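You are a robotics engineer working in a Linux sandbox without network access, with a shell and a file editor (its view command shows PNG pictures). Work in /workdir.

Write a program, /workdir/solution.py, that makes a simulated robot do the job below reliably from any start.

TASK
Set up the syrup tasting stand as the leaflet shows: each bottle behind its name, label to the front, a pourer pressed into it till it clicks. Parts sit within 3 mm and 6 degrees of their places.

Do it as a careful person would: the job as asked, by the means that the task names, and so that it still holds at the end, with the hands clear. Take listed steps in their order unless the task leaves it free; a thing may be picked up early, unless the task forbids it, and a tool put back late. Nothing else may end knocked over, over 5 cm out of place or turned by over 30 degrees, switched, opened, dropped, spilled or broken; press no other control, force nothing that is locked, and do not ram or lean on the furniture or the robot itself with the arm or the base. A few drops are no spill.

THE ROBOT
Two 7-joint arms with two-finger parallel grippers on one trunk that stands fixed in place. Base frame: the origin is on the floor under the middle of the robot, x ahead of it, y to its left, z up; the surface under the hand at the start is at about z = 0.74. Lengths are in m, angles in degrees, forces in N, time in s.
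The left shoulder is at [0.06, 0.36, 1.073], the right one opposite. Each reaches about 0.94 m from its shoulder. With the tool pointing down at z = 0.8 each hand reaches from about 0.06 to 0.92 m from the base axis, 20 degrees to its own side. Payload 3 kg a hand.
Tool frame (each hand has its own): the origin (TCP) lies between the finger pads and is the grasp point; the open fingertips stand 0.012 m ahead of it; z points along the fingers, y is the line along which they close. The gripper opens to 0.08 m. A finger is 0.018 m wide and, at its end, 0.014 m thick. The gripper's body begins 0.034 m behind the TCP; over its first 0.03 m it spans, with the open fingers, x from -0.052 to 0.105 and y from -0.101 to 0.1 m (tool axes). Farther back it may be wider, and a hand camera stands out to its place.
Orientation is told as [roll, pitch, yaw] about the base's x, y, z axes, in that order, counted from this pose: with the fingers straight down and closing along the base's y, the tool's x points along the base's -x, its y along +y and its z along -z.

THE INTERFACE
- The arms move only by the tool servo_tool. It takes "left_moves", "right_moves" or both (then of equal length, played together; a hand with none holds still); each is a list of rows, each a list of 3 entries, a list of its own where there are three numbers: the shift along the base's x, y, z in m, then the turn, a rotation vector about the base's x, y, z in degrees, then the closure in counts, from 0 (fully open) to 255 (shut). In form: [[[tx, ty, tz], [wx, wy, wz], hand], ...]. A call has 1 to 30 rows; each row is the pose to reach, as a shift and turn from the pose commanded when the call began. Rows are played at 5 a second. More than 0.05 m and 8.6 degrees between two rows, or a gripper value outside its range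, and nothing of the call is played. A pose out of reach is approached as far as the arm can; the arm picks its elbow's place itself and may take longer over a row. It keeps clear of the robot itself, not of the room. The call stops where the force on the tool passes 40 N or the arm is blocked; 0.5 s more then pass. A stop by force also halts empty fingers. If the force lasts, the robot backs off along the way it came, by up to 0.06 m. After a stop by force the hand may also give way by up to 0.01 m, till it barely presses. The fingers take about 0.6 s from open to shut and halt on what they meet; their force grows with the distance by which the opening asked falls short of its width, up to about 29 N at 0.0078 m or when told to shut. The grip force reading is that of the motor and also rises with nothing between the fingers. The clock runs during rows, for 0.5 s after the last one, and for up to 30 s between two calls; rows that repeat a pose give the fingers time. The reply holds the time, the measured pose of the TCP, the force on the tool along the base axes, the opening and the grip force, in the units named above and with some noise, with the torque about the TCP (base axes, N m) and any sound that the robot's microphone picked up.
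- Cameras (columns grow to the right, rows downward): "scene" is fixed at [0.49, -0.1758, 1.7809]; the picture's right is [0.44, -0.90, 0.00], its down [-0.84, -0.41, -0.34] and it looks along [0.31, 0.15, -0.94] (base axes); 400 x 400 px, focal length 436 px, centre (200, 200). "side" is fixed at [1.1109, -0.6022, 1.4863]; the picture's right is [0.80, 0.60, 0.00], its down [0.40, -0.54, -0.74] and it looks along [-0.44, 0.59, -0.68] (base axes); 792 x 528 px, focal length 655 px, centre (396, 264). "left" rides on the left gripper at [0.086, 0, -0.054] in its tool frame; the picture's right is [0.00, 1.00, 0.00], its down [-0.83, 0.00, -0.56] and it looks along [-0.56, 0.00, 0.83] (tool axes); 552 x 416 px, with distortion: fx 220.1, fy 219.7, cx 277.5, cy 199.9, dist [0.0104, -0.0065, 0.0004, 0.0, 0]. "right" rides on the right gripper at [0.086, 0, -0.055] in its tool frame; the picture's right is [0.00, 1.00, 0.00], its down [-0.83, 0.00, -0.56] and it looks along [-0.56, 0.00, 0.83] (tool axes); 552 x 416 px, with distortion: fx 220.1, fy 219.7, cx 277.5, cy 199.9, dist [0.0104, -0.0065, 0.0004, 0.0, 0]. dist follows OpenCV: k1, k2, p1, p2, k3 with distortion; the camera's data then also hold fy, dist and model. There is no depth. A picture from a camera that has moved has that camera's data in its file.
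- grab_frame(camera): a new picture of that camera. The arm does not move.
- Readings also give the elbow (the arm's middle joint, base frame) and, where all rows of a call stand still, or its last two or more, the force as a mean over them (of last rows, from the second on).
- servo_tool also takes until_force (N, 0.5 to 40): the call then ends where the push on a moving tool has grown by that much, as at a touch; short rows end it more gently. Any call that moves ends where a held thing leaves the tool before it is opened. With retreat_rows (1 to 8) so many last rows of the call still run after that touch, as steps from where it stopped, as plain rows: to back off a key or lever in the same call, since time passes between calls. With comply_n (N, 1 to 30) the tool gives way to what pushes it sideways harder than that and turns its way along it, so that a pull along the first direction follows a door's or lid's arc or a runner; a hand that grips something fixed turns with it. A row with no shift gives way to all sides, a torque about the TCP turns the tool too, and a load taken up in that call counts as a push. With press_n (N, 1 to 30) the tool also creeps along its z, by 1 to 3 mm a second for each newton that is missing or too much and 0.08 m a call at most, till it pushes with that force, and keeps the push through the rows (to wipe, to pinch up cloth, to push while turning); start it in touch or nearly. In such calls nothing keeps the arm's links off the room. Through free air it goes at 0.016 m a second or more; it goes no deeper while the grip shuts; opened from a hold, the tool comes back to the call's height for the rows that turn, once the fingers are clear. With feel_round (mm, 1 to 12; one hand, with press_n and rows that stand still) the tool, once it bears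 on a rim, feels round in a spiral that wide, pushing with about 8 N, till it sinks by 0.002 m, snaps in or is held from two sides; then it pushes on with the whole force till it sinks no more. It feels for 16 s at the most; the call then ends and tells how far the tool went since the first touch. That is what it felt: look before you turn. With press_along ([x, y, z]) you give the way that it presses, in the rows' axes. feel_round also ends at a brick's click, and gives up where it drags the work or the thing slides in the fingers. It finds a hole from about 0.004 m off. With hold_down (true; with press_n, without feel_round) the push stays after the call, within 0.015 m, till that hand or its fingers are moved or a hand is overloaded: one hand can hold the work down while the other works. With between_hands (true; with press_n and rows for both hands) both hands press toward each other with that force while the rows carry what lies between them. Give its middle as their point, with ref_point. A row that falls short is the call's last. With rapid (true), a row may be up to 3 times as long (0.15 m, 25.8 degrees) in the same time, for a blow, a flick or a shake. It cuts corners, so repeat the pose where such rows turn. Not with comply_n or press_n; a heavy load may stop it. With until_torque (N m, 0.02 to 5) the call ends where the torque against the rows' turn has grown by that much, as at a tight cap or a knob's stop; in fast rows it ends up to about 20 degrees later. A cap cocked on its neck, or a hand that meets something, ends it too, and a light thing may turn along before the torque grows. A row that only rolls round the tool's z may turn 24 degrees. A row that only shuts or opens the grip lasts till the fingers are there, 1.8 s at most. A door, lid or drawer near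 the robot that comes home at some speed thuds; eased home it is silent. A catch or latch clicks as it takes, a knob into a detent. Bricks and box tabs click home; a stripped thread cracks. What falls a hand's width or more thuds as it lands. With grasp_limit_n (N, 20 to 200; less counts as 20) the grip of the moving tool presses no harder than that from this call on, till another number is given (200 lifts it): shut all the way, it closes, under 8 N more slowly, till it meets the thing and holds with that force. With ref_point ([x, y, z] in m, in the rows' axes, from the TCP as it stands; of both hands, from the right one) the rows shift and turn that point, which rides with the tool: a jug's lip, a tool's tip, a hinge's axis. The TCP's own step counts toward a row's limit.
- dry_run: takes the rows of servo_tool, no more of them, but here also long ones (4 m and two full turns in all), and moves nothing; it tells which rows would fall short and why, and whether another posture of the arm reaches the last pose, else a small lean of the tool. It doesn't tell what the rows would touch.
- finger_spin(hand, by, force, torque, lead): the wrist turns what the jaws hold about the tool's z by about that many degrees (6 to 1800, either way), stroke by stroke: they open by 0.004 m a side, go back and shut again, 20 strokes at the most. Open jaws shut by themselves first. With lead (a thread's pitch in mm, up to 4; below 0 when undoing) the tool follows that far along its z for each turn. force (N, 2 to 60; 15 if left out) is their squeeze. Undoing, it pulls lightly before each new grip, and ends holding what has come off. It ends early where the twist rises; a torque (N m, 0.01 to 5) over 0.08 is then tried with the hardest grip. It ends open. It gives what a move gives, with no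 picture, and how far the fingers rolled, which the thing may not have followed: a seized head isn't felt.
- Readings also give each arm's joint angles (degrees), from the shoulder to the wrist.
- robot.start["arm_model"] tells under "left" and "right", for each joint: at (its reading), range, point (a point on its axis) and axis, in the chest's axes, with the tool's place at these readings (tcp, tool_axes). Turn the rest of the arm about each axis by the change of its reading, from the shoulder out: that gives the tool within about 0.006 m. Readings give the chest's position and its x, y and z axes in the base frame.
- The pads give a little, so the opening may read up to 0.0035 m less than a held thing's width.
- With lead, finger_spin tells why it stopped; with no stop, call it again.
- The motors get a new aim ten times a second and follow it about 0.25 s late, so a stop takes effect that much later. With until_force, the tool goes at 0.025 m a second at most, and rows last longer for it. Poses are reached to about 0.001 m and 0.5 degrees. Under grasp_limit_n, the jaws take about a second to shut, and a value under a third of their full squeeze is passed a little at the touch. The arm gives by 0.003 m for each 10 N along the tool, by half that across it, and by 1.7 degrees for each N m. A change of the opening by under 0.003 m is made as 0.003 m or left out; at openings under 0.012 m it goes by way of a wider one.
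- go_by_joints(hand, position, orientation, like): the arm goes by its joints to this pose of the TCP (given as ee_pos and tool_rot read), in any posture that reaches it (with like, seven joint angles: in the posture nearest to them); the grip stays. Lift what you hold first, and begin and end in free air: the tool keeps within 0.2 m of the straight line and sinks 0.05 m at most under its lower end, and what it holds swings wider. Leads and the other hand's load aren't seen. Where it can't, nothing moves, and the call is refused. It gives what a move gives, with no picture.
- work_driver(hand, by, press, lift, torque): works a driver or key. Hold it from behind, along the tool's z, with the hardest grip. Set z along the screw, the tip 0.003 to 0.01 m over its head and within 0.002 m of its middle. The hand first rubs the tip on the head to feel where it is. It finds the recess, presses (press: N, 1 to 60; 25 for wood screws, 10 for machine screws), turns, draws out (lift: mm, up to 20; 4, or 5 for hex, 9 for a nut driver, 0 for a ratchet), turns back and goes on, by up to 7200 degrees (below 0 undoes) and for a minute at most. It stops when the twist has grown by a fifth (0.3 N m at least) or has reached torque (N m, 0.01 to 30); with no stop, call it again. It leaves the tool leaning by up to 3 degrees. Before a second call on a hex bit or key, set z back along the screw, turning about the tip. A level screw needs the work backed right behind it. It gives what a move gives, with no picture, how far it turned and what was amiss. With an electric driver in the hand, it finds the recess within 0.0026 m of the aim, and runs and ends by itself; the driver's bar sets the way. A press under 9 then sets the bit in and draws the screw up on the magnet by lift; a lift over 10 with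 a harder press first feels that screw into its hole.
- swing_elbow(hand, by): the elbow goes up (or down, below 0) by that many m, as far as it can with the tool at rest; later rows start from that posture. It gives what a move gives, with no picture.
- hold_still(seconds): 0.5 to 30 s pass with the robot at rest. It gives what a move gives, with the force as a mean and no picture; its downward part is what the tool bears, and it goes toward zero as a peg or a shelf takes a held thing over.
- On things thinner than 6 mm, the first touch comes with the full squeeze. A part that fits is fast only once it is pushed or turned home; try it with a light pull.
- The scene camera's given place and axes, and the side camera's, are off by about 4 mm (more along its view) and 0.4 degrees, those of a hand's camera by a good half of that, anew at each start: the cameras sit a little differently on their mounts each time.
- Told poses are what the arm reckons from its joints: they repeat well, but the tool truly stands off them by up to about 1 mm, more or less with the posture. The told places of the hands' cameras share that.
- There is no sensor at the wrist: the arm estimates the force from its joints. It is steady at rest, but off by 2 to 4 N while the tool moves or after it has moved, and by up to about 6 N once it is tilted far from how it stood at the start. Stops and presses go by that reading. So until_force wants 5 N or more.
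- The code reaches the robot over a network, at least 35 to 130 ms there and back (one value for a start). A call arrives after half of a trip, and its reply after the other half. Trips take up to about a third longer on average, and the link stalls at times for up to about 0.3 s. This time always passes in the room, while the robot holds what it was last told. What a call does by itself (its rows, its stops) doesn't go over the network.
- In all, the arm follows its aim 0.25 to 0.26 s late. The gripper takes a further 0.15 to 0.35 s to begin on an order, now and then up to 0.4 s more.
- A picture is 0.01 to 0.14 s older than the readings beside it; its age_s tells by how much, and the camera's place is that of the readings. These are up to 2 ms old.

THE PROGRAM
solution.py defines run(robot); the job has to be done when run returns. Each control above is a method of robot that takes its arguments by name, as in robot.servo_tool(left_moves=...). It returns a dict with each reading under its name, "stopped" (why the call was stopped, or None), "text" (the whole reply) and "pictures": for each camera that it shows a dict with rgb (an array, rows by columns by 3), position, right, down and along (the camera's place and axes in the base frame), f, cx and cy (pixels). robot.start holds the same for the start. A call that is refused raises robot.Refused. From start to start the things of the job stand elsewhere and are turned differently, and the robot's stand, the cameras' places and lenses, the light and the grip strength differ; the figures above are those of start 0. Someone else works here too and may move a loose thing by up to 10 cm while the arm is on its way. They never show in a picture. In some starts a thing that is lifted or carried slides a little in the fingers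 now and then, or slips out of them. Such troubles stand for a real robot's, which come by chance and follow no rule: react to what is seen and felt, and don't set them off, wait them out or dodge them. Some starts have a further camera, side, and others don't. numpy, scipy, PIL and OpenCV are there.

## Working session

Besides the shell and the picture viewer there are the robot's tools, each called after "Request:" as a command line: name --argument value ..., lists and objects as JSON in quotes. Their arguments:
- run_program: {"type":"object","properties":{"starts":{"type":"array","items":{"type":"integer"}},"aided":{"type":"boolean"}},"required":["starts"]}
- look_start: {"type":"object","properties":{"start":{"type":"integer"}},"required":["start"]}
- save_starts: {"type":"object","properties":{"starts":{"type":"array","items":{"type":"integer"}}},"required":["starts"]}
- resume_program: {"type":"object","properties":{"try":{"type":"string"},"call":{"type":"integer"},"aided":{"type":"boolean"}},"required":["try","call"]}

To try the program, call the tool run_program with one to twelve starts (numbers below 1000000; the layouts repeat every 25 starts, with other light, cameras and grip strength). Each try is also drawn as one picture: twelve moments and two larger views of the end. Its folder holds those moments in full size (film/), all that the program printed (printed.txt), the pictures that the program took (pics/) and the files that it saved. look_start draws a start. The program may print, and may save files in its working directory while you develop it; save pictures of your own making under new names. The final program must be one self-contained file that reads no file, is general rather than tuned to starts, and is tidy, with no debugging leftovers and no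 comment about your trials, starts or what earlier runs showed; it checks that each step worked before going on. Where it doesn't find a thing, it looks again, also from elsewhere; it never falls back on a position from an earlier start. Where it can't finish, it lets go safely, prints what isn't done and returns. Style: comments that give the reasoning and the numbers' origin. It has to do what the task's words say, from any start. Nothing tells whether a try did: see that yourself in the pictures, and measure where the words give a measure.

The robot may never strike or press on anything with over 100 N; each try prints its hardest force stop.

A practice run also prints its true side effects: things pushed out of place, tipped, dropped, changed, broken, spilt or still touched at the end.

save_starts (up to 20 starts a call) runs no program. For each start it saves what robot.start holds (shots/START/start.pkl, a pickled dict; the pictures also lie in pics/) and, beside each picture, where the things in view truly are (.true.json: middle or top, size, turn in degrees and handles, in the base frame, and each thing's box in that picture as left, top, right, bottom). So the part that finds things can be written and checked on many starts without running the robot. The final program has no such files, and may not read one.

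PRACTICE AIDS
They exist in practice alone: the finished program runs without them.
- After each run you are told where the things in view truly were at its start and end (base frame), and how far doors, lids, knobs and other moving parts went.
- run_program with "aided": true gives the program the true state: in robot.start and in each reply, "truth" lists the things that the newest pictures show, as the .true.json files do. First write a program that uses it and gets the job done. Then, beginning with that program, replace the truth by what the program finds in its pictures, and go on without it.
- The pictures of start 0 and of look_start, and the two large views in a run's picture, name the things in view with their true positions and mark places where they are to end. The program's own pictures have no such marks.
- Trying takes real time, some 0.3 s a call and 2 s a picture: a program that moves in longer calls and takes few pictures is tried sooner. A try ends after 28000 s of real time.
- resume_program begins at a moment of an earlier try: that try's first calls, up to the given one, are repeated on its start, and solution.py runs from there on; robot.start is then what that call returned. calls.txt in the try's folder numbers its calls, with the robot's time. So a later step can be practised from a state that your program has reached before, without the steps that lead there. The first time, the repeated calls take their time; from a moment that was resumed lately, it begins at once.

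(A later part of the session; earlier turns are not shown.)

```bash
cd /workdir; cat src/30_vision.py
```

```text
# ---------------------------------------------------------------- pictures

# Hue limits and least saturation of each colour, once the picture is balanced on the white table.
HUES = {'rose': (-17, 7, 0.28), 'caramel': (9, 26.5, 0.26), 'wood': (26.5, 40, 0.32), 'lemon': (41, 58, 0.38),
        'mint': (116, 150, 0.24), 'teal': (155, 196, 0.15), 'grape': (244, 274, 0.24)}


def has_colour(rgb, colour):
    """How surely balanced pixels (rows x columns x 3) are of that colour, from 0 to 1."""
    hue, saturation, value = cv2.split(cv2.cvtColor(np.maximum(rgb, 0), cv2.COLOR_RGB2HSV))
    if colour == 'dark':
        return ramp(value, 0.42, 0.30) * ramp(saturation, 0.5, 0.3)
    if colour == 'white':
        return ramp(value, 0.42, 0.55) * ramp(saturation, 0.2, 0.12)
    low, high, least = HUES[colour]
    off = np.abs(wrap(hue - (low + high) / 2)) - (high - low) / 2
    return ramp(off, 1.5, -1.5) * ramp(saturation, least - 0.06, least + 0.06) * ramp(value, 0.05, 0.12)


class Camera:
    """A camera's mount: the correction to its told pose, and how well that is known."""

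    def __init__(self, shift, turn):
        self.correction = np.eye(4)
        self.information = np.diag(np.repeat([shift, turn], 3) ** -2.0)


class View:
    """One picture, with the camera's pose and what of the robot was in the way."""

    def __init__(self, picture, camera):
        self.camera = camera
        self.told = frame(1000 * np.asarray(picture['position']))
        left, _, right = np.linalg.svd(np.array([picture[axis] for axis in ('right', 'down', 'along')]).T)
        self.told[:3, :3] = left @ right
        self.focal = np.array([picture['f'], picture.get('fy', picture['f'])])
        self.centre = np.array([picture['cx'], picture['cy']]) - 0.5  # from the picture's corner to its first pixel
        self.lens = picture.get('dist', np.zeros(5))
        self.rgb = picture['rgb'].astype(np.float32)
        self.free, self.masks = None, {}
        self.hide(Boxes())
        self.rgb /= self._white()

    def hide(self, boxes):
        """Note what of the robot is in the way; `free` marks the pixels that it and the border leave."""
        self.blind = boxes
        self.free = np.pad(np.ones(np.subtract(self.rgb.shape[:2], 6), np.float32), 3)
        for corners in boxes.corners():
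            cv2.fillConvexPoly(self.free, cv2.convexHull(np.rint(self.pixels(corners)).astype(np.int32)), 0)

    def unhidden(self):
        view = copy.copy(self)
        view.hide(Boxes())
        return view

    @property
    def pose(self):
        return self.told @ self.camera.correction

    @property
    def eye(self):
        return self.pose[:3, 3]

    def _white(self):
        """The table's colour: the brighter half of what shows where the table is."""
        points = np.array(list(itertools.product(range(570, 950, 10), range(-550, 550, 10), [TABLE])), float)
        points = points[self.sees(points)]
        colours = self.sample(self.rgb, self.pixels(points)) if len(points) > 20 else self.rgb.reshape(-1, 3)
        brightness = colours.min(1)
        return np.median(colours[brightness >= np.percentile(brightness, 60)], 0)

    def pixels(self, points):
        local = apply(inverse(self.pose), points)
        x, y = np.moveaxis(np.clip(local[..., :2] / np.maximum(local[..., 2:], 1e-3), -3, 3), -1, 0)
        k1, k2, p1, p2, k3 = self.lens
        r2 = np.minimum(x * x + y * y, 4)
        radial = 1 + r2 * (k1 + r2 * (k2 + r2 * k3))
        return self.centre + self.focal * np.stack([x * radial + 2 * p1 * x * y + p2 * (r2 + 2 * x * x),
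                                                    y * radial + 2 * p2 * x * y + p1 * (r2 + 2 * y * y)], -1)

    def sees(self, points, obstacles=Boxes()):
        pixels = self.pixels(points)
        inside = ((pixels > 3) & (pixels < np.subtract(self.rgb.shape[1::-1], 4))).all(1)
        return inside & ~(obstacles + self.blind).cut(self.eye, points).any(1)

    @staticmethod
    def sample(image, pixels):
        """The image's values at a list or a table of pixel positions."""
        if not len(pixels):
            return np.zeros(pixels.shape[:-1] + image.shape[2:])
        table = pixels.astype(np.float32).reshape(len(pixels), -1, 2)
        return cv2.remap(image, table, None, cv2.INTER_LINEAR, borderMode=cv2.BORDER_REPLICATE).reshape(
            pixels.shape[:-1] + image.shape[2:])

    def mask(self, colour):
        """Where the picture has a colour, or the grid's grey stripes."""
        if colour not in self.masks:
            smooth = cv2.GaussianBlur(self.rgb, (0, 0), 0.8)
            if colour == 'striped':
                value = smooth.max(2)
                dips = cv2.morphologyEx(value, cv2.MORPH_BLACKHAT, np.ones((9, 9), np.uint8))
                dips *= ramp(np.ptp(smooth, axis=2), 0.16, 0.08)
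                self.masks[colour] = ramp(cv2.GaussianBlur(dips, (0, 0), 2.5), 0.03, 0.1)
            else:
                self.masks[colour] = has_colour(smooth, colour)
        return self.masks[colour]

    def edges(self, part, others, reach):
        """Look for the part's edges within `reach` pixels of where they are expected.

        Returns the expected points, the pixels that each moves across its edge for 1 mm along x, y
        and z, how many pixels further in the edge was found, and how clear it is (0 to 1)."""
        pose, eye = part.pose, self.eye
        points, tangents, inward, boxes, marks = part.shape.contour(apply(inverse(pose), eye))
        points, tangents, inward = apply(pose, points), tangents @ pose[:3, :3].T, inward @ pose[:3, :3].T
        hidden = part.boxes.grown(-0.2).cut(eye, points) & (boxes[:, None] != np.arange(len(part.boxes.halves)))
        keep = self.sees(points, others) & ~hidden.any(1)
        if not keep.any():
            return np.zeros((0, 3)), np.zeros((0, 3)), np.zeros(0), np.zeros(0)
        points, tangents, inward, marks = points[keep], tangents[keep], inward[keep], marks[keep]
        at = self.pixels(points)
        motion = np.stack([self.pixels(points + axis) - at for axis in (X, Y, Z)], 2)
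        along = unit(np.einsum('pij,pj->pi', motion, tangents))
        across = along[:, ::-1] * (1, -1)
        across *= np.sign(np.einsum('pi,pij,pj->p', across, motion, inward))[:, None]
        # Profiles across the edge in half pixels, each the mean of three neighbouring lines.
        steps = np.arange(-2 * reach - 6, 2 * reach + 7) / 2
        lines = at[:, None] + steps[:, None] * across[:, None]
        profiles = sum(self.sample(self.rgb, lines + k * along[:, None]) for k in (-1, 0, 1)) / 3
        slopes = 2 * gaussian_filter1d(profiles, 1.5, axis=1, order=1)
        strength = np.where(marks[:, None], np.maximum(-slopes.mean(2), 0), norm(slopes) / np.sqrt(3))
        clear = ramp(strength, 0.008, 0.04)
        if part.shape.colour:
            # At the outline the part's colour has to begin; other edges count for little.
            own = has_colour(gaussian_filter1d(profiles, 1.5, axis=1), part.shape.colour)
            begins = np.maximum(np.roll(own, -5, 1), np.roll(own, -3, 1)) - np.roll(own, 6, 1)
            clear *= np.where(marks[:, None], 1, 0.15 + 0.85 * np.clip(begins, 0, 1))
        peaks = (strength > np.roll(strength, 1, 1)) & (strength >= np.roll(strength, -1, 1))
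        clear *= peaks & (np.abs(steps) <= reach)
        rows = np.arange(len(at))
        best = np.clip((clear * strength ** 0.5 * np.exp(-(steps / reach) ** 2)).argmax(1), 1, len(steps) - 2)
        before, peak, after = (strength[rows, best + k] for k in (-1, 0, 1))
        offsets = steps[best] + np.clip(0.25 * (after - before) / (2 * peak - before - after + 1e-9), -0.5, 0.5)
        return points, np.einsum('pi,pij->pj', across, motion), offsets, clear[rows, best]


# How far a pose may be off before a fit: along and about the part's own x, y, z.
ON_TABLE = (15, 15, 0.01, 0.001, 0.001, 15)
NUDGED = (3, 3, 0.01, 0.001, 0.001, 3)


def fit(views, parts, loose, cameras=(), reaches=(6, 4, 3, 2, 2), noise=1.0):
    """Move the loose parts (part: its doubt) and the cameras till the models' edges meet the pictures'.

    What a loose part holds moves with it and counts for it. Returns, for each part involved, how many
    edge samples should show and the share of them that do."""
    parts = [part for part in parts if part.known]
    others = {part: [other for other in parts if other is not part]
              for part in parts if any(part.within(root) for root in loose)}
    movers = list(loose) + list(cameras)
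    prior = block_diag(*(np.diag(np.power(doubt, -2.0)) for doubt in loose.values()),
                       *(camera.information for camera in cameras))
    moved = np.zeros(len(prior))
    for reach in reaches:
        rows, found = [], []
        for part, view in itertools.product(others, views):
            hiding = together(other.boxes.grown(1.0) for other in others[part])
            points, gain, offsets, clear = view.edges(part, hiding, reach)
            row = np.zeros((len(points), len(movers), 6))
            for k, mover in enumerate(movers):
                if mover is view.camera or part.within(mover):
                    pose, sign = (view.pose, -1) if mover is view.camera else (mover.pose, 1)
                    row[:, k, :3] = sign * gain @ pose[:3, :3]
                    row[:, k, 3:] = sign * np.radians(np.cross(points - pose[:3, 3], gain) @ pose[:3, :3])
            rows.append(row.reshape(len(points), len(prior)))
            found.append((part, offsets, clear))
        rows, offsets, clear = np.vstack(rows), *(np.concatenate([f[k] for f in found]) for k in (1, 2))
        step = np.zeros(len(prior))
        for scale in np.geomspace(reach, max(0.5, reach / 4), 5):
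            weighted = rows.T * (clear / (noise * (1 + ((offsets - rows @ step) / scale) ** 2)) ** 2)
            information = weighted @ rows + prior
            step = np.linalg.solve(information, weighted @ offsets - prior @ moved)
        moved += step
        for mover, change in zip(movers, step.reshape(-1, 6)):
            if mover in loose:
                mover.local = mover.local @ frame(change[:3], change[3:])
            else:
                mover.correction = mover.correction @ frame(change[:3], change[3:])
    for k, camera in enumerate(cameras, len(loose)):
        camera.information = np.linalg.inv(np.linalg.inv(information)[6 * k:6 * k + 6, 6 * k:6 * k + 6])
    met = (np.abs(offsets - rows @ step) < 1.0) & (clear > 0.3)
    owner = np.concatenate([[list(others).index(part)] * len(values) for part, values, _ in found])
    return {part: (int((owner == k).sum()), met[owner == k].sum() / max(1, (owner == k).sum()))
            for k, part in enumerate(others)}
```

```bash
cd /workdir; cat src/40_scene.py
```

```text
class Floorplan:
    """Level slices through the room: at each cell, the share of the pictures that show a colour there."""

    CELL, PAD = 3.0, 80
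    XS, YS = np.arange(450, 1150, CELL), np.arange(-680, 680, CELL)

    def __init__(self, views):
        self.views, self.slices = views, {}

    def slice(self, colour, z):
        z = 2 * round(z / 2)
        if (colour, z) not in self.slices:
            points = np.stack(np.meshgrid(self.XS, self.YS, [z], indexing='ij'), -1)[:, :, 0]
            votes, voters = 0, 0.2
            for view in self.views:
                pixels = view.pixels(points)
                free = view.sample(view.free, pixels)
                votes, voters = votes + free * view.sample(view.mask(colour), pixels), voters + free
            self.slices[colour, z] = np.pad(votes / voters, self.PAD)
        return self.slices[colour, z]

    def search(self, probes, yaws):
        """Slide and turn the probes over the table: the best agreement (1 at most) and its pose."""
        best = (-np.inf, None)
        for yaw in yaws:
            score = np.zeros((len(self.XS), len(self.YS)), np.float32)
            for colour, points, weight in probes:
                for x, y, z in apply(standing(0, 0, TABLE, yaw), points):
                    i, j = self.PAD + round(x / self.CELL), self.PAD + round(y / self.CELL)
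                    score += weight * self.slice(colour, z)[i:i + len(self.XS), j:j + len(self.YS)]
            i, j = np.unravel_index(score.argmax(), score.shape)
            if score[i, j] > best[0]:
                best = (score[i, j], standing(self.XS[i], self.YS[j], TABLE, yaw))
        return best[0] / sum(len(points) * weight for _, points, weight in probes if weight > 0), best[1]

    def front_edge(self):
        """The x at which the white table begins."""
        white = self.slice('white', TABLE)[self.PAD:-self.PAD, self.PAD:-self.PAD][:, np.abs(self.YS) < 400]
        return self.XS[np.argmax(np.median(white, 1) > 0.5)]


class Scene:
    """What is believed about the things on the table."""

    def __init__(self):
        self.base, self.grid = Part('base', base_shape()), Part('drip grid', grid_shape())
        self.bottles = [Part(f'{flavour} bottle', bottle_shape(flavour)) for flavour in FLAVOURS]
        self.pourer_block = Part('pourer block', wooden_block(140, 90, 20))
        self.pourers = [Part('pourer', pourer_shape(), standing(x, y, 8), self.pourer_block)
                        for x, y in ((-45, -25), (0, -25), (45, -25), (-22.5, 25), (22.5, 25))]
        self.post_block = Part('post block', wooden_block(130, 50, 24))
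        self.posts = [Part('post', post_shape(), standing(x, 0, 6), self.post_block) for x in (-35, 35)]
        self.rest = Part('sign rest', wooden_block(120, 44, 20))
        self.sign = Part('sign', sign_shape(), standing(0, 0, 5), self.rest)
        self.leaflet = Part('leaflet', leaflet_shape())
        self.parts = [self.base, self.grid, *self.bottles, self.pourer_block, *self.pourers,
                      self.post_block, *self.posts, self.rest, self.sign, self.leaflet]
        self.unread = set(self.bottles)  # those whose label has not been found yet
        self.front_edge = None

    def members(self, root):
        return [part for part in self.parts if part.within(root) and (part is root or not part.lost)]

    def obstacles(self, *without, exactly=None):
        return together(part.boxes for part in self.parts
                        if part.known and part is not exactly and not any(part.within(other) for other in without))

    def beyond_edge(self):
        return block((0, self.front_edge), (-900, 900), (TABLE, TABLE + 1))

    def loose(self):
        """The parts that may be set aside: they stand safely on the bare table."""
        return [part for part in (self.grid, *self.bottles) if part.known and not part.holder]

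    def support(self, root, report):
        """How many edge samples of a thing and its load should show, and the share that do."""
        counts, shares = np.array([report.get(part, (0, 0)) for part in self.members(root)]).T
        return counts.sum(), counts @ shares / max(1, counts.sum())

    def find(self, root, plan):
        """Search the whole table for a thing with what it holds. True if its edges bear the find out."""
        relative = [(part, np.eye(4) if part is root else self._relative(part, root)) for part in self.members(root)]
        probes = [(colour, apply(pose, points), weight)
                  for part, pose in relative for colour, points, weight in part.shape.probes]
        yaws = (range(0, 90, 10) if root in self.bottles else
                range(-180, 180, 3) if root in (self.base, self.pourer_block) else range(-180, 0, 2))
        agreement, pose = plan.search(probes, yaws)
        if agreement < 0.2:
            return False
        if root is self.leaflet:
            root.put(pose)
            return True
        # Colour alone cannot tell the base's front from its back, nor one slot of the grid from the next.
        variants = ([standing(0, 0, 0, yaw) for yaw in (0, 180)] if root is self.base else
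                    [frame((x, 0, 0)) for x in (-10, 0, 10)] if root is self.grid else [np.eye(4)])
        root.lost = self.refit(root, plan.views, [pose @ variant for variant in variants]) < 0.35
        if root in self.bottles:
            self.unread.add(root)
        return not root.lost

    def refit(self, root, views, guesses):
        """Fit a thing on the table from each of some guesses and keep the best; returns its support."""
        tries = []
        for guess in guesses:
            root.put(guess)
            tries.append((self.support(root, fit(views, self.parts, {root: ON_TABLE}))[1], root.local))
        share, root.local = max(tries, key=lambda entry: entry[0])
        return share

    @staticmethod
    def _relative(part, root):
        return part.local if part.holder is root else Scene._relative(part.holder, root) @ part.local

    def watch(self, view):
        """Refit all that shows in a new picture, and mark as lost what is no longer where it was."""
        before = {part: part.local for part in self.parts if part.known and part.holder is None}
        before.pop(self.leaflet, None)
        report = fit([view], self.parts, dict.fromkeys(before, NUDGED))
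        for root, pose in before.items():
            count, share = self.support(root, report)
            if count < 40 or share < 0.45:
                root.local, root.lost = pose, count >= 40 and share < 0.25

    def label_votes(self, bottle, views):
        """For each face of a bottle, votes for (+) or against (-) the label: an emblem between paler paper."""
        spots = [(x + dx, -20, z) for x in (-12, 0, 12) for dx in (-1.5, 1.5) for z in (37, 40, 43)]
        votes, others = np.zeros(4), self.obstacles(bottle).grown(2)
        for quarter, view in itertools.product(range(4), views):
            face = bottle.pose @ standing(0, 0, 0, 90 * quarter)
            points = apply(face, spots)
            sight = view.eye - points.mean(0)
            # A face seen from far, or at a grazing angle, is too blurred to have a full vote.
            weight = ramp(unit(sight) @ -face[:3, 1], 0.2, 0.4) * ramp(norm(sight), 800, 450)
            if weight and view.sees(points, others).all():
                left, middle, right = view.sample(view.rgb, view.pixels(points)).min(1).reshape(3, -1).mean(1) + 0.05
                votes[quarter] += weight * np.clip((np.log(min(left, right) / middle) - 0.18) / 0.12, -1, 1)
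        return votes

    def read_label(self, bottle, views):
        """Turn the bottle's frame so that its front is the likeliest face; returns the lead in votes."""
        votes = self.label_votes(bottle, views)
        bottle.local = bottle.local @ standing(0, 0, 0, 90 * votes.argmax())
        return np.diff(np.sort(votes))[-1]
```

```bash
cd /workdir; cat src/50_hand.py; cat src/70_job.py
```

```text
# ---------------------------------------------------------------- the arms

TOOL_DOWN = np.diag([-1.0, 1.0, -1.0, 1.0])
# The hand cameras' places and axes in the tool frame, as the robot tells them.
MOUNTS = {'left': (85.5, 0, -54.3), 'right': (85.6, 0, -55.5)}
MOUNT_AXES = np.array([[0, -0.8268, -0.5625, 0], [1, 0, 0, 0], [0, -0.5625, 0.8268, 0], [0, 0, 0, 1]])
WIDE = 80.0
TOUCH = 7.0  # N; the force reading wanders by up to 4 N on the move


class Setback(Exception):
    """Something did not go as planned; looking again may put it right."""


def tool_pose(at, yaw=0.0, pitch=0.0, roll=0.0):
    """Fingers down, then leaning about the line of closing (pitch) or across it (roll), then turned."""
    return standing(*at, yaw) @ frame(turn=(roll, pitch, 0)) @ TOOL_DOWN


class Hand(Part):
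    """One arm with its gripper and camera. What it carries is held by `jaws`, which take up any slide."""

    def __init__(self, robot, name):
        super().__init__(name, None)
        self.robot, self.side = robot, 1 if name == 'left' else -1
        self.shoulder = 1000 * np.add(robot.start['arm_model'][name]['point'][0], robot.start['chest position'])
        self.camera, self.mount = Camera(3.0, 0.25), frame(MOUNTS[name]) @ MOUNT_AXES
        self.jaws, self.load = Part('jaws', None, np.eye(4), self), None
        self.park = tool_pose((450, 520 * self.side, 1050))
        self._read(robot.start)
        self.aim, self.asked = self.pose, self.opening

    def _read(self, reply):
        roll, pitch, yaw = reply[f'{self.name}_tool_rot']
        self.put(standing(*1000 * np.array(reply[f'{self.name}_ee_pos']), yaw)
                 @ frame(turn=pitch * Y) @ frame(turn=roll * X) @ TOOL_DOWN)
        self.opening, self.push = 1000 * reply[f'{self.name}_grip_width'], reply[f'{self.name}_force'][2]
        self.heard = [line for line in reply['text'].splitlines() if line.startswith('heard')]

    def _wrists(self, poses):
        """Where the wrist lies (207 behind the TCP, 88 toward the shoulder), and the last joint's angle."""
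        to_shoulder = np.einsum('pi,pij->pj', self.shoulder - poses[:, :3, 3], poses[:, :3, :3])
        local = 88 * unit(to_shoulder * (1, 1, 0)) - 207 * Z
        twist = self.side * np.degrees(np.arctan2(to_shoulder[:, 1], to_shoulder[:, 0]))
        return poses[:, :3, 3] + np.einsum('pij,pj->pi', poses[:, :3, :3], local), wrap(twist + 45) - 45

    def strain(self, poses):
        """0 for an easy pose, toward 1 near the arm's limits, infinite beyond them.

        Shoulder to wrist is 719 at most. The last joint spans -209 to 119, less what the elbow's swing takes."""
        wrists, twist = self._wrists(np.reshape(poses, (-1, 4, 4)))
        stretch, turn = (norm(wrists - self.shoulder) - 685) / 25, (np.abs(twist + 45) - 130) / 17
        strain = np.maximum(np.maximum(stretch, turn), 0)
        return np.where(strain > 1, np.inf, strain)

    def body(self, poses, opening):
        """The boxes of fingers, hand, wrist and forearm at each of the poses."""
        poses = np.reshape(poses, (-1, 4, 4))
        wrists = self._wrists(poses)[0]

        def facing_shoulder(up):
            back = np.cross(np.cross(up, self.shoulder - wrists), up)
            frames = poses.copy()
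            frames[:, :3] = np.stack([unit(back), np.cross(up, unit(back)), up, wrists], 2)
            return frames

        return ((finger_boxes(opening) + HAND).at(poses) + WRIST.at(facing_shoulder(-poses[:, :3, 2]))
                + FOREARM.at(facing_shoulder(np.tile(Z, (len(poses), 1)))))

    def coordinates(self, pose):
        """A pose as x, y, z, yaw, pitch and roll, with the yaw unwound to suit the last joint."""
        upright = pose @ TOOL_DOWN
        up = upright[2, :3]
        lean = unit(np.cross(up, Z)) * lean_of(upright)
        offset = pose[:3, 3] - self.shoulder
        middle = np.degrees(np.arctan2(offset[1], offset[0])) - 45 * self.side
        yaw = middle + wrap(yaw_of(upright @ frame(turn=-lean)) - middle)
        return np.array([*pose[:3, 3], yaw, lean[1], lean[0]])

    @staticmethod
    def between(start, end, step, turn, ease=False):
        """Poses from one set of coordinates to another, at most a step and a turn apart."""
        count = int(np.ceil(max(norm(end[:3] - start[:3]) / step, np.abs(end[3:] - start[3:]).sum() / turn, 1)))
        # Half steps at both ends spare the load a jerk.
        shares = np.r_[(np.arange(count) + 0.5) / count, 1] if ease else (np.arange(count) + 1) / count
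        return [tool_pose(at[:3], *at[3:]) for at in start + shares[:, None] * (end - start)]

    def play(self, poses, **options):
        """Pass through the poses, five a second. False if the arm was stopped or fell short."""
        closure = int(np.clip(round(255 * (1 - self.asked / WIDE)), 0, 255))
        for first in range(0, len(poses), 22):
            chunk = poses[first:first + 22]
            rows = [[((pose - self.aim)[:3, 3] / 1000).tolist(), rotation_vector(pose @ inverse(self.aim)).tolist(),
                     closure] for pose in chunk]
            reply = self.robot.servo_tool(**{f'{self.name}_moves': rows}, **options)
            self._read(reply)
            # A press holds the tool back by 3 mm for each 10 N; more than that is a shortfall.
            behind = norm((self.pose - chunk[-1])[:3, 3]) > 3 + 0.4 * abs(self.push)
            self.aim = self.pose if reply['stopped'] or behind else chunk[-1]
            if self.load and self.opening < 1.5:
                self.load.put(self.load.pose)
                self.load.lost, dropped, self.load = True, self.load, None
                raise Setback(f'the {dropped.name} slipped out of the fingers')
            if reply['stopped'] or behind:
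                return False
        return True

    def go(self, pose, step=40.0, turn=7.5, **options):
        """Go straight to a pose and settle there."""
        poses = self.between(self.coordinates(self.aim), self.coordinates(pose), step, turn, ease=True)
        return self.play(poses + poses[-1:], **options)

    def grip(self, opening):
        self.asked = opening
        self.play([self.aim])

    def look(self):
        """A picture from the hand's camera, which also tells the tool's pose at that moment."""
        picture = self.robot.grab_frame(camera=self.name)['pictures'][self.name]
        view = View(picture, self.camera)
        self.aim = self.local = view.told @ inverse(self.mount)
        view.hide((finger_boxes(self.opening) + BODY_EDGE).grown(1.5).at(self.pose))
        return view


# ---------------------------------------------------------------- the job

# Doubts for fits, in mm and degrees: a part that sits in a seat, and one in the fingers (tool axes).
SEATED = (2, 2, 2, 1.5, 1.5, 3)
FIRM = (0.4, 0.15, 0.7, 0.15, 0.4, 0.3)
SLID = (4, 0.3, 8, 0.3, 6, 1.5)


class Job:
    def __init__(self, robot):
        self.scene = Scene()
        self.hands = [Hand(robot, 'left'), Hand(robot, 'right')]
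        self.planner = Planner(self.scene, self.hands)
        self.base_spot = None  # where the base was when it was last judged to lie well

    # ---- getting about

    def travel(self, hand, goal):
        """Bring a hand to a pose by a free way, the other hand standing aside."""
        for other in self.hands:
            if other is not hand and goal is not hand.park and norm((other.pose - other.park)[:3, 3]) > 10:
                self.travel(other, other.park)
        carried = hand.load.boxes.at(inverse(hand.pose)) if hand.load else Boxes()
        obstacles = self.scene.obstacles(hand) + TABLE_TOP
        for margin in (20.0, 8.0):
            way = self.planner.route(hand, hand.aim, goal, carried, obstacles, margin)
            if way:
                break
        else:
            raise Setback(f'the {hand.name} hand has no free way')
        for pose in way:
            if not hand.go(pose):
                raise Setback(f'the {hand.name} hand was stopped on its way')

    def look_at(self, points, normal, earlier=()):
        """A picture of some points, from a place unlike those of the earlier pictures."""
        hands = [hand for hand in self.hands if hand.load] or self.hands
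        for hand, pose in itertools.islice(
                self.planner.vantages(points, normal, hands, [view.eye for view in earlier]), 5):
            try:
                self.travel(hand, pose)
            except Setback:
                continue
            if not hand.load:
                hand.grip(WIDE)
            return hand.look()
        raise Setback('there is no place to look from')

    # ---- finding things

    def sweep(self, hand):
        """Five pictures from well above the tallest part. The turns let the camera's mount be solved for."""
        views = []
        hand.asked = WIDE
        for x, y, z, yaw in ((660, 480, 1000, -75), (620, 300, 1020, 0), (660, 30, 1000, 68),
                             (660, 30, 1000, -15), (660, 30, 1000, -105)):
            self.travel(hand, tool_pose((x, y * hand.side, z), yaw * hand.side))
            views.append(hand.look())
        return views

    def calibrate(self, hand, view):
        """The pads stand at known places in their own camera's picture, which ties the camera to the TCP."""
        pads = Part('pads', pads_shape(), view.told @ inverse(hand.mount))
        fit([view.unhidden()], [pads], {pads: (0.1, 0.1, 0.1, 0.05, 0.05, 0.05)}, [hand.camera], (4, 3, 2, 2))

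    def survey(self):
        scene, cameras = self.scene, [hand.camera for hand in self.hands]
        sweeps = [self.sweep(hand) for hand in self.hands]
        views = sweeps[0] + sweeps[1]
        if not scene.find(scene.base, Floorplan(views)):
            raise Setback('the base is nowhere to be seen')
        # The base alone brings the cameras to within a millimetre, near enough to find the pads' edges.
        fit(views, scene.parts, {scene.base: ON_TABLE}, cameras, (8, 6, 4, 3, 2), noise=10)
        for hand, sweep in zip(self.hands, sweeps):
            for view in sweep[1:4]:
                self.calibrate(hand, view)
        plan = Floorplan(views)
        for part in scene.parts:
            if part.holder is None:
                scene.find(part, plan)
        found = {part: NUDGED for part in scene.parts if part.holder is None and part.known}
        fit(views, scene.parts, found, cameras, (2, 2), noise=5)
        scene.front_edge = plan.front_edge()
        self.find_lost(views)

    def find_lost(self, views=()):
        """Find again whatever is missing: from two new places near where it was, then in a full sweep."""
        scene, views = self.scene, list(views)
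        for part in scene.parts:
            if not part.lost:
                continue
            if part.local is not None:
                around = part.pose[:3, 3] * (1, 1, 0) + [(x, y, TABLE + 100) for x in (-70, 70) for y in (-90, 90)]
                while len(views) < 2 or not any(view.sees(around).all() for view in views[-2:]) and len(views) < 6:
                    views.append(self.look_at(around, Z, views))
                    scene.watch(views[-1])
                if scene.find(part, Floorplan(views)):
                    continue
            views += [view for hand in self.hands if not hand.load for view in self.sweep(hand)]
            if not scene.find(part, Floorplan(views)):
                raise Setback(f'the {part.name} is nowhere to be seen')
        for bottle in [bottle for bottle in scene.bottles if bottle in scene.unread]:
            self.find_label(bottle, views)

    def find_label(self, bottle, views):
        """Look at a bottle's sides till it is clear which has the label."""
        scene, extra = self.scene, []
        while scene.read_label(bottle, views + extra) < 0.9:
            if len(extra) == 4:
                raise Setback(f'the label of the {bottle.name} does not show')
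            faces = [bottle.pose @ standing(0, 0, 0, 90 * quarter)
                     for quarter in np.argsort(-scene.label_votes(bottle, views + extra))[:2]]
            face = min(faces, key=lambda face: -face[0, 1]) if len(extra) % 2 == 0 else max(faces, key=lambda face: -face[0, 1])
            extra.append(self.look_at(apply(face, [(x, -22, 40) for x in (-14, 0, 14)]), -face[:3, 1], extra))
            scene.watch(extra[-1])
        scene.unread.discard(bottle)

    # ---- handling

    def take(self, hand, part, grasp):
        """Close the fingers on a part, after a last look from just above it."""
        scene = self.scene
        hand.asked = WIDE
        for _ in range(3):
            self.travel(hand, self.planner.pick_poses(part, grasp)[1])
            view = hand.look()
            scene.watch(view)
            if any(other.lost for other in scene.parts):
                raise Setback('something has been moved')
            if part.holder:
                fit([view], scene.parts, {part: (0.7, 0.7, 0.3, 0.2, 0.2, 1.5)}, reaches=(3, 2, 2))
            low, high = self.planner.pick_poses(part, grasp)
            if norm((high - hand.pose)[:3, 3]) < 8:
                break
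        hand.asked = grasp.opening
        hand.go(high)
        hand.grip(grasp.opening)
        if hand.go(low, step=5, until_force=TOUCH):
            hand.grip(0)
            if abs(hand.opening - grasp.width) < 2.5:
                hand.load, hand.jaws.local = part, np.eye(4)
                part.put(hand.pose @ inverse(grasp.hold), hand.jaws)
                return high
            hand.grip(grasp.opening)
        hand.go(high, step=10)
        raise Setback(f'the fingers did not get hold of the {part.name}')

    def release(self, hand, part, grasp):
        """Open the fingers and draw them straight up."""
        hand.load = None
        hand.grip(grasp.opening)
        hand.go(shifted(hand.aim, self.planner.rise(part, grasp) * Z), step=12)

    def slide_base(self):
        """Slide the base to where the arms reach all of it, if that helps. True if anything was done."""
        scene, planner, base = self.scene, self.planner, self.scene.base
        way, blockers = planner.base_way() or ((), ())
        for part in blockers:
            move = planner.set_aside(part, base.shape.boxes.at(way))
            if not move:
                raise Setback(f'there is no room to set the {part.name} aside')
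            self.fill(move)
        for hand, grasp, poses in planner.handles(way):
            self.take(hand, base, grasp)
            hand.load = None
            base.put(flat(base.pose))
            # The arm is springy: aiming 1.5 higher takes 5 N, most of the weight, off the table.
            hand.go(shifted(hand.aim, 1.5 * Z))
            # Friction may turn the base in the fingers, so it is looked at after every few centimetres.
            for pose in poses[::-3][::-1]:
                hold = inverse(base.pose) @ hand.aim
                free = hand.go(pose @ hold, step=5, turn=2.5, until_force=15)
                base.put(flat(hand.pose @ inverse(hold)))
                pivot = frame(hold[:3, 3])
                base.lost = scene.refit(base, [hand.look()], [
                    base.pose @ pivot @ frame(turn=lag * Z) @ inverse(pivot) for lag in (0, -3, 3, -6, 6)]) < 0.35
                if base.lost or not free:
                    break
            self.release(hand, base, grasp)
            if base.lost or not free:
                raise Setback('the base did not slide as it should')
        return bool(way)

    def measure(self, hand, seat):
        """From above the seat, find both the seat and the carried part in one picture."""
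        scene, view = self.scene, hand.look()
        before = hand.jaws.local
        fit([view], scene.parts, {hand.jaws: SLID}, reaches=(16, 10, 6, 4, 2, 2))
        hand.jaws.local = before
        fit([view], scene.parts, {hand.jaws: FIRM}, reaches=(3, 2, 2))
        scene.watch(view)
        if seat.holder and seat.holder.holder and seat.holder.known:
            fit([view], scene.parts, {seat.holder: (0.5, 0.5, 0.2, 0.2, 0.2, 0.7)}, reaches=(3, 2, 2))

    def insert(self, hand, seat, turn):
        """Lower the carried part into a seat. A part that stands on the rim is lifted and tried beside it."""
        part = hand.load

        def tool(height, aside=(0, 0)):
            return shifted(seat.pose(turn) @ frame((*aside, 0)), height * Z) @ inverse(part.pose) @ hand.pose

        for aside in ((0, 0), (0, 0), (1.5, 0), (-1.5, 0), (0, 1.5), (0, -1.5)):
            for _ in range(4):
                self.travel(hand, tool(seat.depth + HOVER))
                self.measure(hand, seat)
                if any(other.lost for other in self.scene.parts):
                    self.find_lost()
                elif norm((tool(seat.depth + HOVER) - hand.pose)[:3, 3]) < 8:
                    break
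            else:
                continue
            # Slowly past the rim: a stop takes effect a quarter of a second late.
            heights = [*np.arange(seat.depth + HOVER, seat.depth + 4, -4), *np.arange(seat.depth + 3, -2.6, -1.5)]
            poses = [tool(height, aside) for height in heights]
            hand.go(poses[0])
            hand.play(poses[1:], until_force=TOUCH)
            above = (part.pose - seat.pose(turn))[2, 3]
            if above < (4.5 if part.name == 'pourer' else 2.2):
                return
            hand.go(shifted(hand.pose, (seat.depth + HOVER - above) * Z), step=8)
        raise Setback(f'the {part.name} does not go into its place')

    def press(self, hand):
        """Press a pourer down in small steps till it clicks; the robot would stop at 40 N."""
        heard = hand.heard
        while not heard and hand.push < 34 and hand.pose[2, 3] - hand.aim[2, 3] < 14:
            if not hand.play([shifted(hand.aim, -1.0 * Z)] * 2):
                return bool(hand.heard)
            heard = hand.heard
        return bool(heard)

    def fill(self, move):
        """Bring a part to its seat."""
        hand, part, seat = move.hand, move.part, move.seat
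        high = self.take(hand, part, move.grasp)
        hand.go(high, step=8)
        self.insert(hand, seat, move.turn)
        if part.name == 'pourer' and not self.press(hand):
            print('no click')
        hand.go(shifted(hand.pose, 0.3 * Z))  # take the weight off before letting go
        part.put(seat.pose(move.turn), seat.holder, seat if seat.holder else None)
        self.release(hand, part, move.grasp)

    def inspect(self):
        """Look at the stand from two sides, and unseat in the mind whatever is not in its place."""
        scene, views = self.scene, []
        top = max(part.boxes.corners()[..., 2].max() for part in scene.members(scene.base)) - TABLE
        points = apply(scene.base.pose, list(itertools.product((-150, 0, 150), (-70, 40), (28, top + 4))))
        for _ in range(2):
            views.append(self.look_at(points, unit(Z - scene.base.pose[:3, 1]), views))
            scene.watch(views[-1])
        if not scene.base.known:
            return
        seated = [part for part in scene.parts if part.seat]
        report = fit(views, scene.parts, {scene.base: NUDGED, **dict.fromkeys(seated, SEATED)})

    def advance(self, seats):
        """Do the next thing toward filling the open seats of a step."""
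        scene, planner = self.scene, self.planner
        move = planner.next_move(seats)
        # The grid goes in before the base is slid, if it can: that clears the front of the table.
        judged = self.base_spot is not None and np.abs(self.base_spot - scene.base.boxes.corners()).max() < 20
        if not judged and not (move and move.part is scene.grid):
            moved = self.slide_base()
            self.base_spot = scene.base.boxes.corners() if scene.grid.seat or not moved else None
            if moved:
                return
        if not move or move.cost > AWKWARD:
            detours = (planner.set_aside(part, seat=seat) for seat in seats for part in seat.parts if part in scene.loose())
            move = next(filter(None, detours), move)
        if move:
            self.fill(move)
        elif not self.slide_base():
            raise Setback(f'there is no way to put {seats[0].name}')
        if all(seat.part for seat in seats):
            self.inspect()

    def work(self):
        self.survey()
        setbacks = 0
        while (seats := self.planner.open_seats()) and setbacks < 12:
            try:
                self.find_lost()
                self.advance(seats)
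            except Setback as setback:
                print(f'Setback: {setback}.')
                setbacks += 1
                if any(hand.load for hand in self.hands):
                    break
        for hand in self.hands:
            self.travel(hand, hand.park)


def run(robot):
    job = Job(robot)
    job.work()
    missing = [seat.name for step in job.planner.steps for seat in step if not seat.part]
    print('Not done: ' + ', '.join(missing) + '.' if missing else 'The stand is set up.')
```

```bash
cd /workdir; cat src/60_plan.py
```

```text
# ---------------------------------------------------------------- planning


class Grasp:
    """A way to hold a part: the tool's pose in the part's frame, the opening before and after, and a cost."""

    def __init__(self, at, yaw, pitch, opening, width, cost, tip=np.eye(4), roll=0, stiff=True):
        self.hold = tool_pose(at, yaw, pitch, roll)
        self.stiff = stiff  # other grasps only serve to set a part down on the bare table
        self.tip = tip  # how the closing fingers tip the part over first
        self.opening, self.width, self.cost = opening, width, cost + (abs(pitch) / 20) ** 1.5


def dip(pitch):
    """How much lower than before a fingertip's corner comes when the tool leans."""
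    return 9 * abs(np.sin(np.radians(pitch))) + 12 * (np.cos(np.radians(pitch)) - 1)


def grasps_for(name):
    """Leaning the tool about the line of closing adds reach and leaves the part upright."""
    square, slight, steep = range(0, 360, 90), (-20, -10, 0, 10, 20), (-30, -20, -10, 0, 10, 20, 30)
    product = itertools.product
    if name.endswith('bottle'):
        # The flat sides give a stiff hold. The neck suits any yaw, but the bottle can swing in it.
        return ([Grasp((0, 0, 69), yaw, pitch, 52, 38.5, 0) for yaw, pitch in product(square, slight)]
                + [Grasp((0, 0, 95), yaw, pitch, 34, 20.8, 3, stiff=False)
                   for yaw, pitch in product(range(0, 360, 30), slight)])
    if name == 'pourer':
        # By the spout, the fingertips stand on the collar and press it home.
        return ([Grasp((0, 0, 41.5 + dip(pitch)), yaw, pitch, 16, 6, 0) for yaw, pitch in product((90, 270), slight)]
                + [Grasp((0, 0, 30), yaw, 0, 33, 20.5, 2.5) for yaw in range(0, 360, 30)])
    if name == 'post':
        return [Grasp((0, 0, z), yaw, pitch, 32, 17.5, (z - 152) / 50)
                for z, yaw, pitch in product((152, 163), square, steep)]
    if name == 'drip grid':
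        # Leaning across the line of closing grips it askew, which is still good enough to bring it nearer.
        return ([Grasp((x, 0, 20 + dip(pitch)), yaw, pitch, 42, 29.4, (x / 45) ** 2)
                 for x, yaw, pitch in product(range(-60, 61, 30), (0, 180), slight)]
                + [Grasp((x, 0, 21 + dip(pitch)), yaw, pitch, 39, 30.5, 1.5 + (x / 45) ** 2, roll=roll, stiff=False)
                   for x, yaw, pitch, roll in product(range(-60, 61, 30), (0, 180), slight, (-11, 11))])
    if name == 'sign':
        # For more reach the sign is leant toward the robot, rest and all, about the rest's front edge.
        return [Grasp((x, 0, 42), yaw, 0, 30 + 1.5 * lean, 3.5, (lean / 15) ** 1.5 + (x / 40) ** 2,
                      frame((0, -22, -5), (lean, 0, 0)) @ frame((0, 22, 5)))
                for x, yaw, lean in product((-40, 0, 40), (0, 180), (0, 6, 12, 17, 22))]
    # The base is slid by a rib between two pockets, an end wall, or the wall behind a pocket.
    holds = ([((x, 6, 28), 0, 27, 15) for x in (-84, -28, 28, 84)] + [((x, 6, 28), 0, 40, 27.4) for x in (-146, 146)]
             + [((x, 47, 28), 90, 54, 41.5) for x in POCKETS])
    return [Grasp(np.add(at, dip(pitch) * Z), 90 - across + yaw, pitch, opening, width, (at[0] / 110) ** 2)
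            for (at, across, opening, width), yaw, pitch in product(holds, (0, 180), slight)]


class Seat:
    """A place for one of some parts, `depth` down in its holder; `turns` are the yaws at which it is right."""

    def __init__(self, name, parts, holder, local, depth, turns=(0,)):
        self.name, self.parts, self.holder, self.local, self.depth, self.turns = name, parts, holder, local, depth, turns

    def pose(self, turn=0):
        return (self.holder.pose if self.holder else np.eye(4)) @ self.local @ standing(0, 0, 0, turn)

    @property
    def part(self):
        return next((part for part in self.parts if part.seat is self), None)


Move = collections.namedtuple('Move', 'cost hand part grasp seat turn')
AWKWARD = 3.0  # the cost from which a move is worth a detour
HOVER = 22.0  # clearance above a part before taking it, and of a carried part above its seat


class Planner:
    """Chooses grasps and ways that the arms can reach and that touch nothing."""

    def __init__(self, scene, hands):
        self.scene, self.hands = scene, hands
        self.grasps = {part.name: grasps_for(part.name) for part in (
            scene.base, scene.grid, *scene.bottles, scene.pourers[0], scene.posts[0], scene.sign)}
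        self.random, base = np.random.default_rng(0), scene.base
        # The leaflet's steps, in their order.
        self.steps = [
            [Seat('the drip grid in its trough', [scene.grid], base, standing(0, -43.5, 21), 5, (0, 180))],
            [Seat(f'the {bottle.name} in its pocket', [bottle], base, standing(x, 6, 13), 13)
             for bottle, x in zip(scene.bottles, POCKETS)],
            [Seat(f'a pourer in the {bottle.name}', scene.pourers, bottle, standing(0, 0, 83.5), 14.5)
             for bottle in scene.bottles],
            [Seat(f'the {side} post in its socket', scene.posts, base, standing(x, 50, 6), 20, (0, 180))
             for side, x in zip(('left', 'right'), SOCKETS)],
            [Seat('the sign in the posts', [scene.sign], base, standing(0, 50, 153), 28, (0, 180))]]

    def open_seats(self):
        """The empty seats of the first step that has any."""
        return next((seats for step in self.steps if (seats := [seat for seat in step if not seat.part])), [])

    @staticmethod
    def rise(part, grasp):
        """How far the tool rises from a grasp till its fingertips are well above the part."""
        return part.shape.boxes.corners()[..., 2].max() - grasp.hold[2, 3] + 12 + HOVER

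    def pick_poses(self, part, grasp):
        """The tool at the grasp, and backed off from it along the part's axis."""
        tipped = part.pose @ grasp.tip
        return tipped @ grasp.hold, tipped @ frame(self.rise(part, grasp) * Z) @ grasp.hold

    def clearance(self, hand, opening, low, high, obstacles):
        poses = [low + share * (high - low) for share in (0, 0.25, 0.5, 1)]
        return hand.body(poses, opening).gap(obstacles, 8.0)

    def best_move(self, part, seat):
        """The cheapest way to bring a part to a seat, or None."""
        options = []
        grasps = [grasp for grasp in self.grasps[part.name] if grasp.stiff or not seat.holder]
        holds, tips = np.array([grasp.hold for grasp in grasps]), np.array([grasp.tip for grasp in grasps])
        raised = frame((seat.depth + HOVER) * Z)
        for hand, turn in itertools.product(self.hands, seat.turns):
            strain = np.max([hand.strain(up @ place @ holds)
                             for place in (part.pose @ tips, seat.pose(turn)) for up in (np.eye(4), raised)], 0)
            options += [Move(grasp.cost + 1.5 * strain[k] + turn / 600, hand, part, grasp, seat, turn)
                        for k, grasp in enumerate(grasps) if np.isfinite(strain[k])]
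        # The part itself, and the surface that it stands in, may come nearer than other things.
        best, near = None, seat.holder.boxes if seat.holder else Boxes()
        rest = self.scene.obstacles(part, exactly=seat.holder) + TABLE_TOP
        for move in sorted(options, key=lambda move: move.cost):
            if best and move.cost >= best.cost:
                break
            hand, grasp, target = move.hand, move.grasp, seat.pose(move.turn)
            ends = ((*self.pick_poses(part, grasp), part.boxes),
                    (target @ grasp.hold, raised @ target @ grasp.hold, part.shape.boxes.at(target)))
            gap = min(min(self.clearance(hand, grasp.opening, low, high, rest),
                          8.0 if self.clearance(hand, grasp.opening, low, high, own + near) > 0.5 else 0)
                      for low, high, own in ends)
            cost = move.cost + 1.5 * ramp(gap, 6, 2)
            if gap >= 2 and (not best or cost < best.cost):
                best = move._replace(cost=cost)
        return best

    def can_take(self, part):
        return self.best_move(part, Seat('where it is', [], None, part.pose, 0)) is not None

    def next_move(self, seats):
        """An easy move for one of the seats, or else the least hard. Far seats first: they need most room."""
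        best = None
        for seat in sorted(seats, key=lambda seat: -seat.pose()[0, 3]):
            for part in (part for part in seat.parts if part.known and not part.seat):
                move = self.best_move(part, seat)
                if move and move.cost < 1.2:
                    return move
                if move and (not best or move.cost < best.cost):
                    best = move
        return best

    @contextlib.contextmanager
    def imagining(self):
        """Whatever is changed in the scene meanwhile is put back."""
        saved = [dict(vars(part)) for part in self.scene.parts]
        try:
            yield
        finally:
            for part, state in zip(self.scene.parts, saved):
                vars(part).update(state)

    def set_aside(self, part, keep_free=Boxes(), seat=None):
        """A move to a free spot on the table, from where the part can go on to the seat if one is given."""
        scene, rated = self.scene, []
        spots = np.array(list(itertools.product(np.arange(scene.front_edge + 40, 820, 20), range(-560, 561, 20))))
        others = scene.obstacles(part) + keep_free
        wanted = yaw_of(seat.pose()) if seat else -90
        footprint = np.vstack([part.shape.boxes.corners()[0] * (share, 1, 0) for share in (1, 0.6, 0.2)])
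        for turn in (0, -45, 45, -90, 90):
            points = spots[:, None] + apply(standing(0, 0, 0, wanted + turn), footprint)[:, :2]
            room = np.minimum(others.room(points), scene.beyond_edge().room(points) + 10).min(1)
            costs = (norm(spots - part.pose[:2, 3]) / 300 + np.abs(spots[:, 0] - 640) / 200
                     + 2 * ramp(room, 60, 30) + abs(turn) / 90)
            rated += [(costs[k], standing(*spots[k], TABLE, wanted + turn)) for k in np.nonzero(room > 30)[0]]
        best = (12.0, None)
        for cost, pose in sorted(rated, key=lambda entry: entry[0])[:400:4]:
            if cost < best[0] and (move := self.best_move(part, Seat('a free spot', [], None, pose, 0))):
                cost += move.cost
                if seat:
                    with self.imagining():
                        part.put(pose)
                        onward = self.best_move(part, seat)
                    cost += onward.cost if onward and onward.cost < AWKWARD else np.inf
                best = min(best, (cost, move), key=lambda entry: entry[0])
        return best[1]

    def rehearse(self, limit=np.inf):
        """The cost of the rest of the job. A seat out of reach counts the more, the sooner it is due."""
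        cost, loose = 0.0, self.scene.loose()
        with self.imagining():
            while cost < limit and (seats := self.open_seats()):
                move = self.next_move(seats)
                if not move:
                    seat = seats[0]
                    part = next(part for part in seat.parts if not part.seat)
                    # A part that can be taken at all can be set aside and taken anew.
                    spare = part.lost or part in loose and self.can_take(part)
                    part.put(seat.pose())
                    move = spare and self.best_move(part, seat)
                    cost += 2.5 if move else 30 if cost else 100
                if move:
                    part, seat, cost = move.part, move.seat, cost + move.cost
                part.put(seat.pose(), seat.holder, seat)
        return cost

    def slides(self):
        """A lattice of base poses (x, y, yaw), the effort of sliding there, and each one's predecessor."""
        scene, here = self.scene, self.scene.base.pose
        axes = [at + step * np.arange(min(0, (low - at) // step), max(0, (high - at) // step) + 1)
                for at, step, low, high in ((here[0, 3], 12, scene.front_edge + 70, 930), (here[1, 3], 12, -270, 200),
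                                            (wrap(yaw_of(here) + 90) - 90, 6, -200, 20))]
        lattice = np.stack(np.meshgrid(*axes, indexing='ij'), -1)
        footprint = np.array(list(itertools.product(np.linspace(-160, 160, 13), np.linspace(-68, 68, 6), [0])))
        spots = lattice[..., None, :2] + [apply(standing(0, 0, 0, yaw), footprint)[:, :2] for yaw in axes[2]]
        # Fixed things have to be passed; loose ones can be set aside first. A corner may overhang a little.
        fixed = np.minimum(scene.obstacles(scene.base, *scene.loose()).room(spots),
                           scene.beyond_edge().at(frame(-40 * X)).room(spots)).min(-1)
        loose = together(part.boxes for part in scene.loose()).room(spots).min(-1)
        toll = 1 + (22 / np.maximum(fixed, 0.5)) ** 3 + 4 * ramp(loose, 25, 10)
        index, links = np.arange(toll.size).reshape(toll.shape), []
        for step in itertools.product((-1, 0, 1), repeat=3):
            ends = [index[tuple(slice(max(0, k * sign), size + min(0, k * sign)) for k, size in zip(step, toll.shape))]
                    for sign in (-1, 1)]
            links.append(np.reshape([12 * norm(np.array(step)) * toll.ravel()[ends[1]], *ends], (3, -1)))
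        weights, *ends = np.hstack(links)
        start = norm(lattice - (*here[:2, 3], wrap(yaw_of(here) + 90) - 90)).argmin()
        graph = coo_matrix((weights, np.array(ends, int)), (toll.size, toll.size))
        return lattice.reshape(-1, 3), *dijkstra(graph, indices=start, return_predecessors=True)

    def base_way(self):
        """Poses through which to slide the base so that the rest of the job is easier, and what is in their way."""
        scene, base = self.scene, self.scene.base
        places, efforts, previous = self.slides()
        xs, ys, yaws = places.T
        cos, sin = np.cos(np.radians(yaws)), np.sin(np.radians(yaws))
        # At the end the base has to lie wholly on the table.
        costs = 2 + efforts / 400 + np.maximum(scene.front_edge + 8 + 160 * np.abs(cos) + 68 * np.abs(sin) - xs, 0)
        # For a first ranking, both arms should reach every pocket with the tool upright.
        ranks = costs + sum((np.maximum(np.hypot(xs + cos * x - hand.shoulder[0], ys + sin * x - hand.shoulder[1])
                                        - 775, 0) / 60) ** 1.5 for x in POCKETS for hand in self.hands)
        best, takeable = (self.rehearse(), None), set(filter(self.can_take, scene.loose()))
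        for _ in range(25):
            goal = ranks.argmin()
            ranks[norm(places - places[goal]) < 25] = np.inf
            nodes = [goal]
            while previous[nodes[0]] >= 0:
                nodes.insert(0, previous[nodes[0]])
            way = [standing(x, y, TABLE, yaw) for x, y, yaw in places[nodes]]
            swept = base.shape.boxes.at(way)
            blockers = [part for part in scene.loose()
                        if swept.gap(part.boxes) < min(12, base.boxes.gap(part.boxes) - 1)]
            if len(way) < 2 or swept.gap(scene.obstacles(base, *scene.loose())) < 2 or not takeable >= {*blockers}:
                continue
            with self.imagining():
                for part in blockers:
                    part.lost = True
                if sum(len(leg) for _, _, leg in self.handles(way)) == len(way) - 1:
                    base.put(way[-1])
                    cost = costs[goal] + self.rehearse(best[0] - costs[goal])
                    best = min(best, (cost, (way, blockers)), key=lambda entry: entry[0])
        return best[1]

    def handles(self, way):
        """Split the base's way into legs, each with the hand and grasp that get furthest along it."""
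        base = self.scene.base
        others, poses, legs = self.scene.obstacles(base), np.array(way), []
        load = together(part.boxes for part in self.scene.members(base) if part is not base).at(inverse(base.pose))
        while len(poses) > 1 and len(legs) < 3:
            options = []
            for hand, grasp in itertools.product(self.hands, self.grasps[base.name]):
                strains = np.maximum.accumulate(hand.strain(poses @ grasp.hold))
                options += [(grasp.cost + 1.5 * strains[end] + 4 * (end < len(poses) - 1) - 6 * end / len(poses),
                             end, hand, grasp) for end in range(len(poses) - 1, 0, -3) if np.isfinite(strains[end])]
            for _, end, hand, grasp in sorted(options, key=lambda option: option[0])[:80]:
                tools = poses[:end + 1] @ grasp.hold
                if hand.body(grasp.hold, grasp.opening).gap(load) >= 3 and hand.body(
                        [*tools, shifted(tools[0], 40 * Z)], grasp.opening).gap(others) >= 8:
                    break
            else:
                break
            legs.append((hand, grasp, poses[1:end + 1]))
            poses = poses[end:]
        return legs

    def route(self, hand, start, goal, carried, obstacles, margin):
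        """The shortest of many tried ways that keeps the margin, as tool poses; None if none does."""
        opening = 20.0 if len(carried.halves) else WIDE

        def room(poses):
            return (hand.body(poses, opening) + carried.at(poses)).gap(obstacles, margin)

        a, b = hand.coordinates(start), hand.coordinates(goal)
        at_ends = room([start]), room([goal])
        if at_ends[1] < 2:
            return None
        ways = [[a, b]]
        for top in max(a[2], b[2]) + np.arange(0, 260, 20):
            ways.append([a, np.r_[a[:2], top, a[3:]], np.r_[b[:2], top, b[3:]], b])
        for count in (1, 2) * 150:
            vias = a + np.sort(self.random.uniform(-0.2, 1.2, (count, 6)).clip(0, 1), 0) * (b - a)
            vias[:, :2] += self.random.normal(0, 45, (count, 2))
            vias[:, 3] += self.random.normal(0, 15, count)
            vias[:, 2] += self.random.uniform(0, 200)
            ways.append([a, *vias, b])
        strain = max(1, hand.strain(start)[0])

        def length(way):
            legs = np.diff(way, axis=0)
            return norm(legs[:, :3]).sum() + np.abs(legs[:, 3]).sum() + 30 * len(way)

        for way in sorted(ways, key=length):
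            poses = np.array([pose for leg in itertools.pairwise(way) for pose in hand.between(*leg, 12, 5)])
            # Next to its ends a way cannot be asked to have more room than they have.
            away = [norm(poses[:, :3, 3] - end[:3, 3]) for end in (start, goal)]
            near = np.minimum(*away) < 40
            if (hand.strain(poses[away[0] > 30]) <= strain).all() and all(
                    room(poses[pick]) >= least - 0.5
                    for pick, least in ((~near, margin), (near, min(at_ends))) if pick.any()):
                return [tool_pose(at[:3], *at[3:]) for at in way[1:]]
        return None

    def vantages(self, points, normal, hands, earlier=()):
        """Hands and tool poses from which the points would show well, facing `normal`, the best first."""
        middle, obstacles, rated = np.mean(points, 0), self.scene.obstacles() + TABLE_TOP, []
        for hand, yaw, pitch, height, slant in itertools.product(
                hands, range(0, 360, 20), (0, 20), (140, 190, 250, 320), (15, 28, 40)):
            eye = middle + apply(standing(0, 0, height, yaw), -height * np.tan(np.radians(slant + pitch)) * X)
            pose = tool_pose((0, 0, 0), yaw, -pitch)
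            pose[:3, 3] = eye - apply(pose, hand.mount[:3, 3])
            if not hand.strain(pose)[0] < 0.7:
                continue
            x, y, z = apply(inverse(pose @ hand.mount), points).T
            # The part of the picture that the fingers leave free.
            shown = (np.abs(x) < 1.1 * z) & (y < 0.22 * z) & (y > -0.8 * z) & ~obstacles.cut(eye, points).any(1)
            novelty = min([ramp(norm(eye - other), 0, 200) for other in earlier], default=1)
            score = shown.mean() ** 2 * novelty * min(unit(eye - middle) @ normal, 0.65) / (norm(eye - middle) + 200)
            rated.append((score, hand, pose))
        for score, hand, pose in sorted(rated, key=lambda entry: -entry[0]):
            if score > 0 and hand.body(pose, WIDE).gap(obstacles) >= 20:
                yield hand, pose
```

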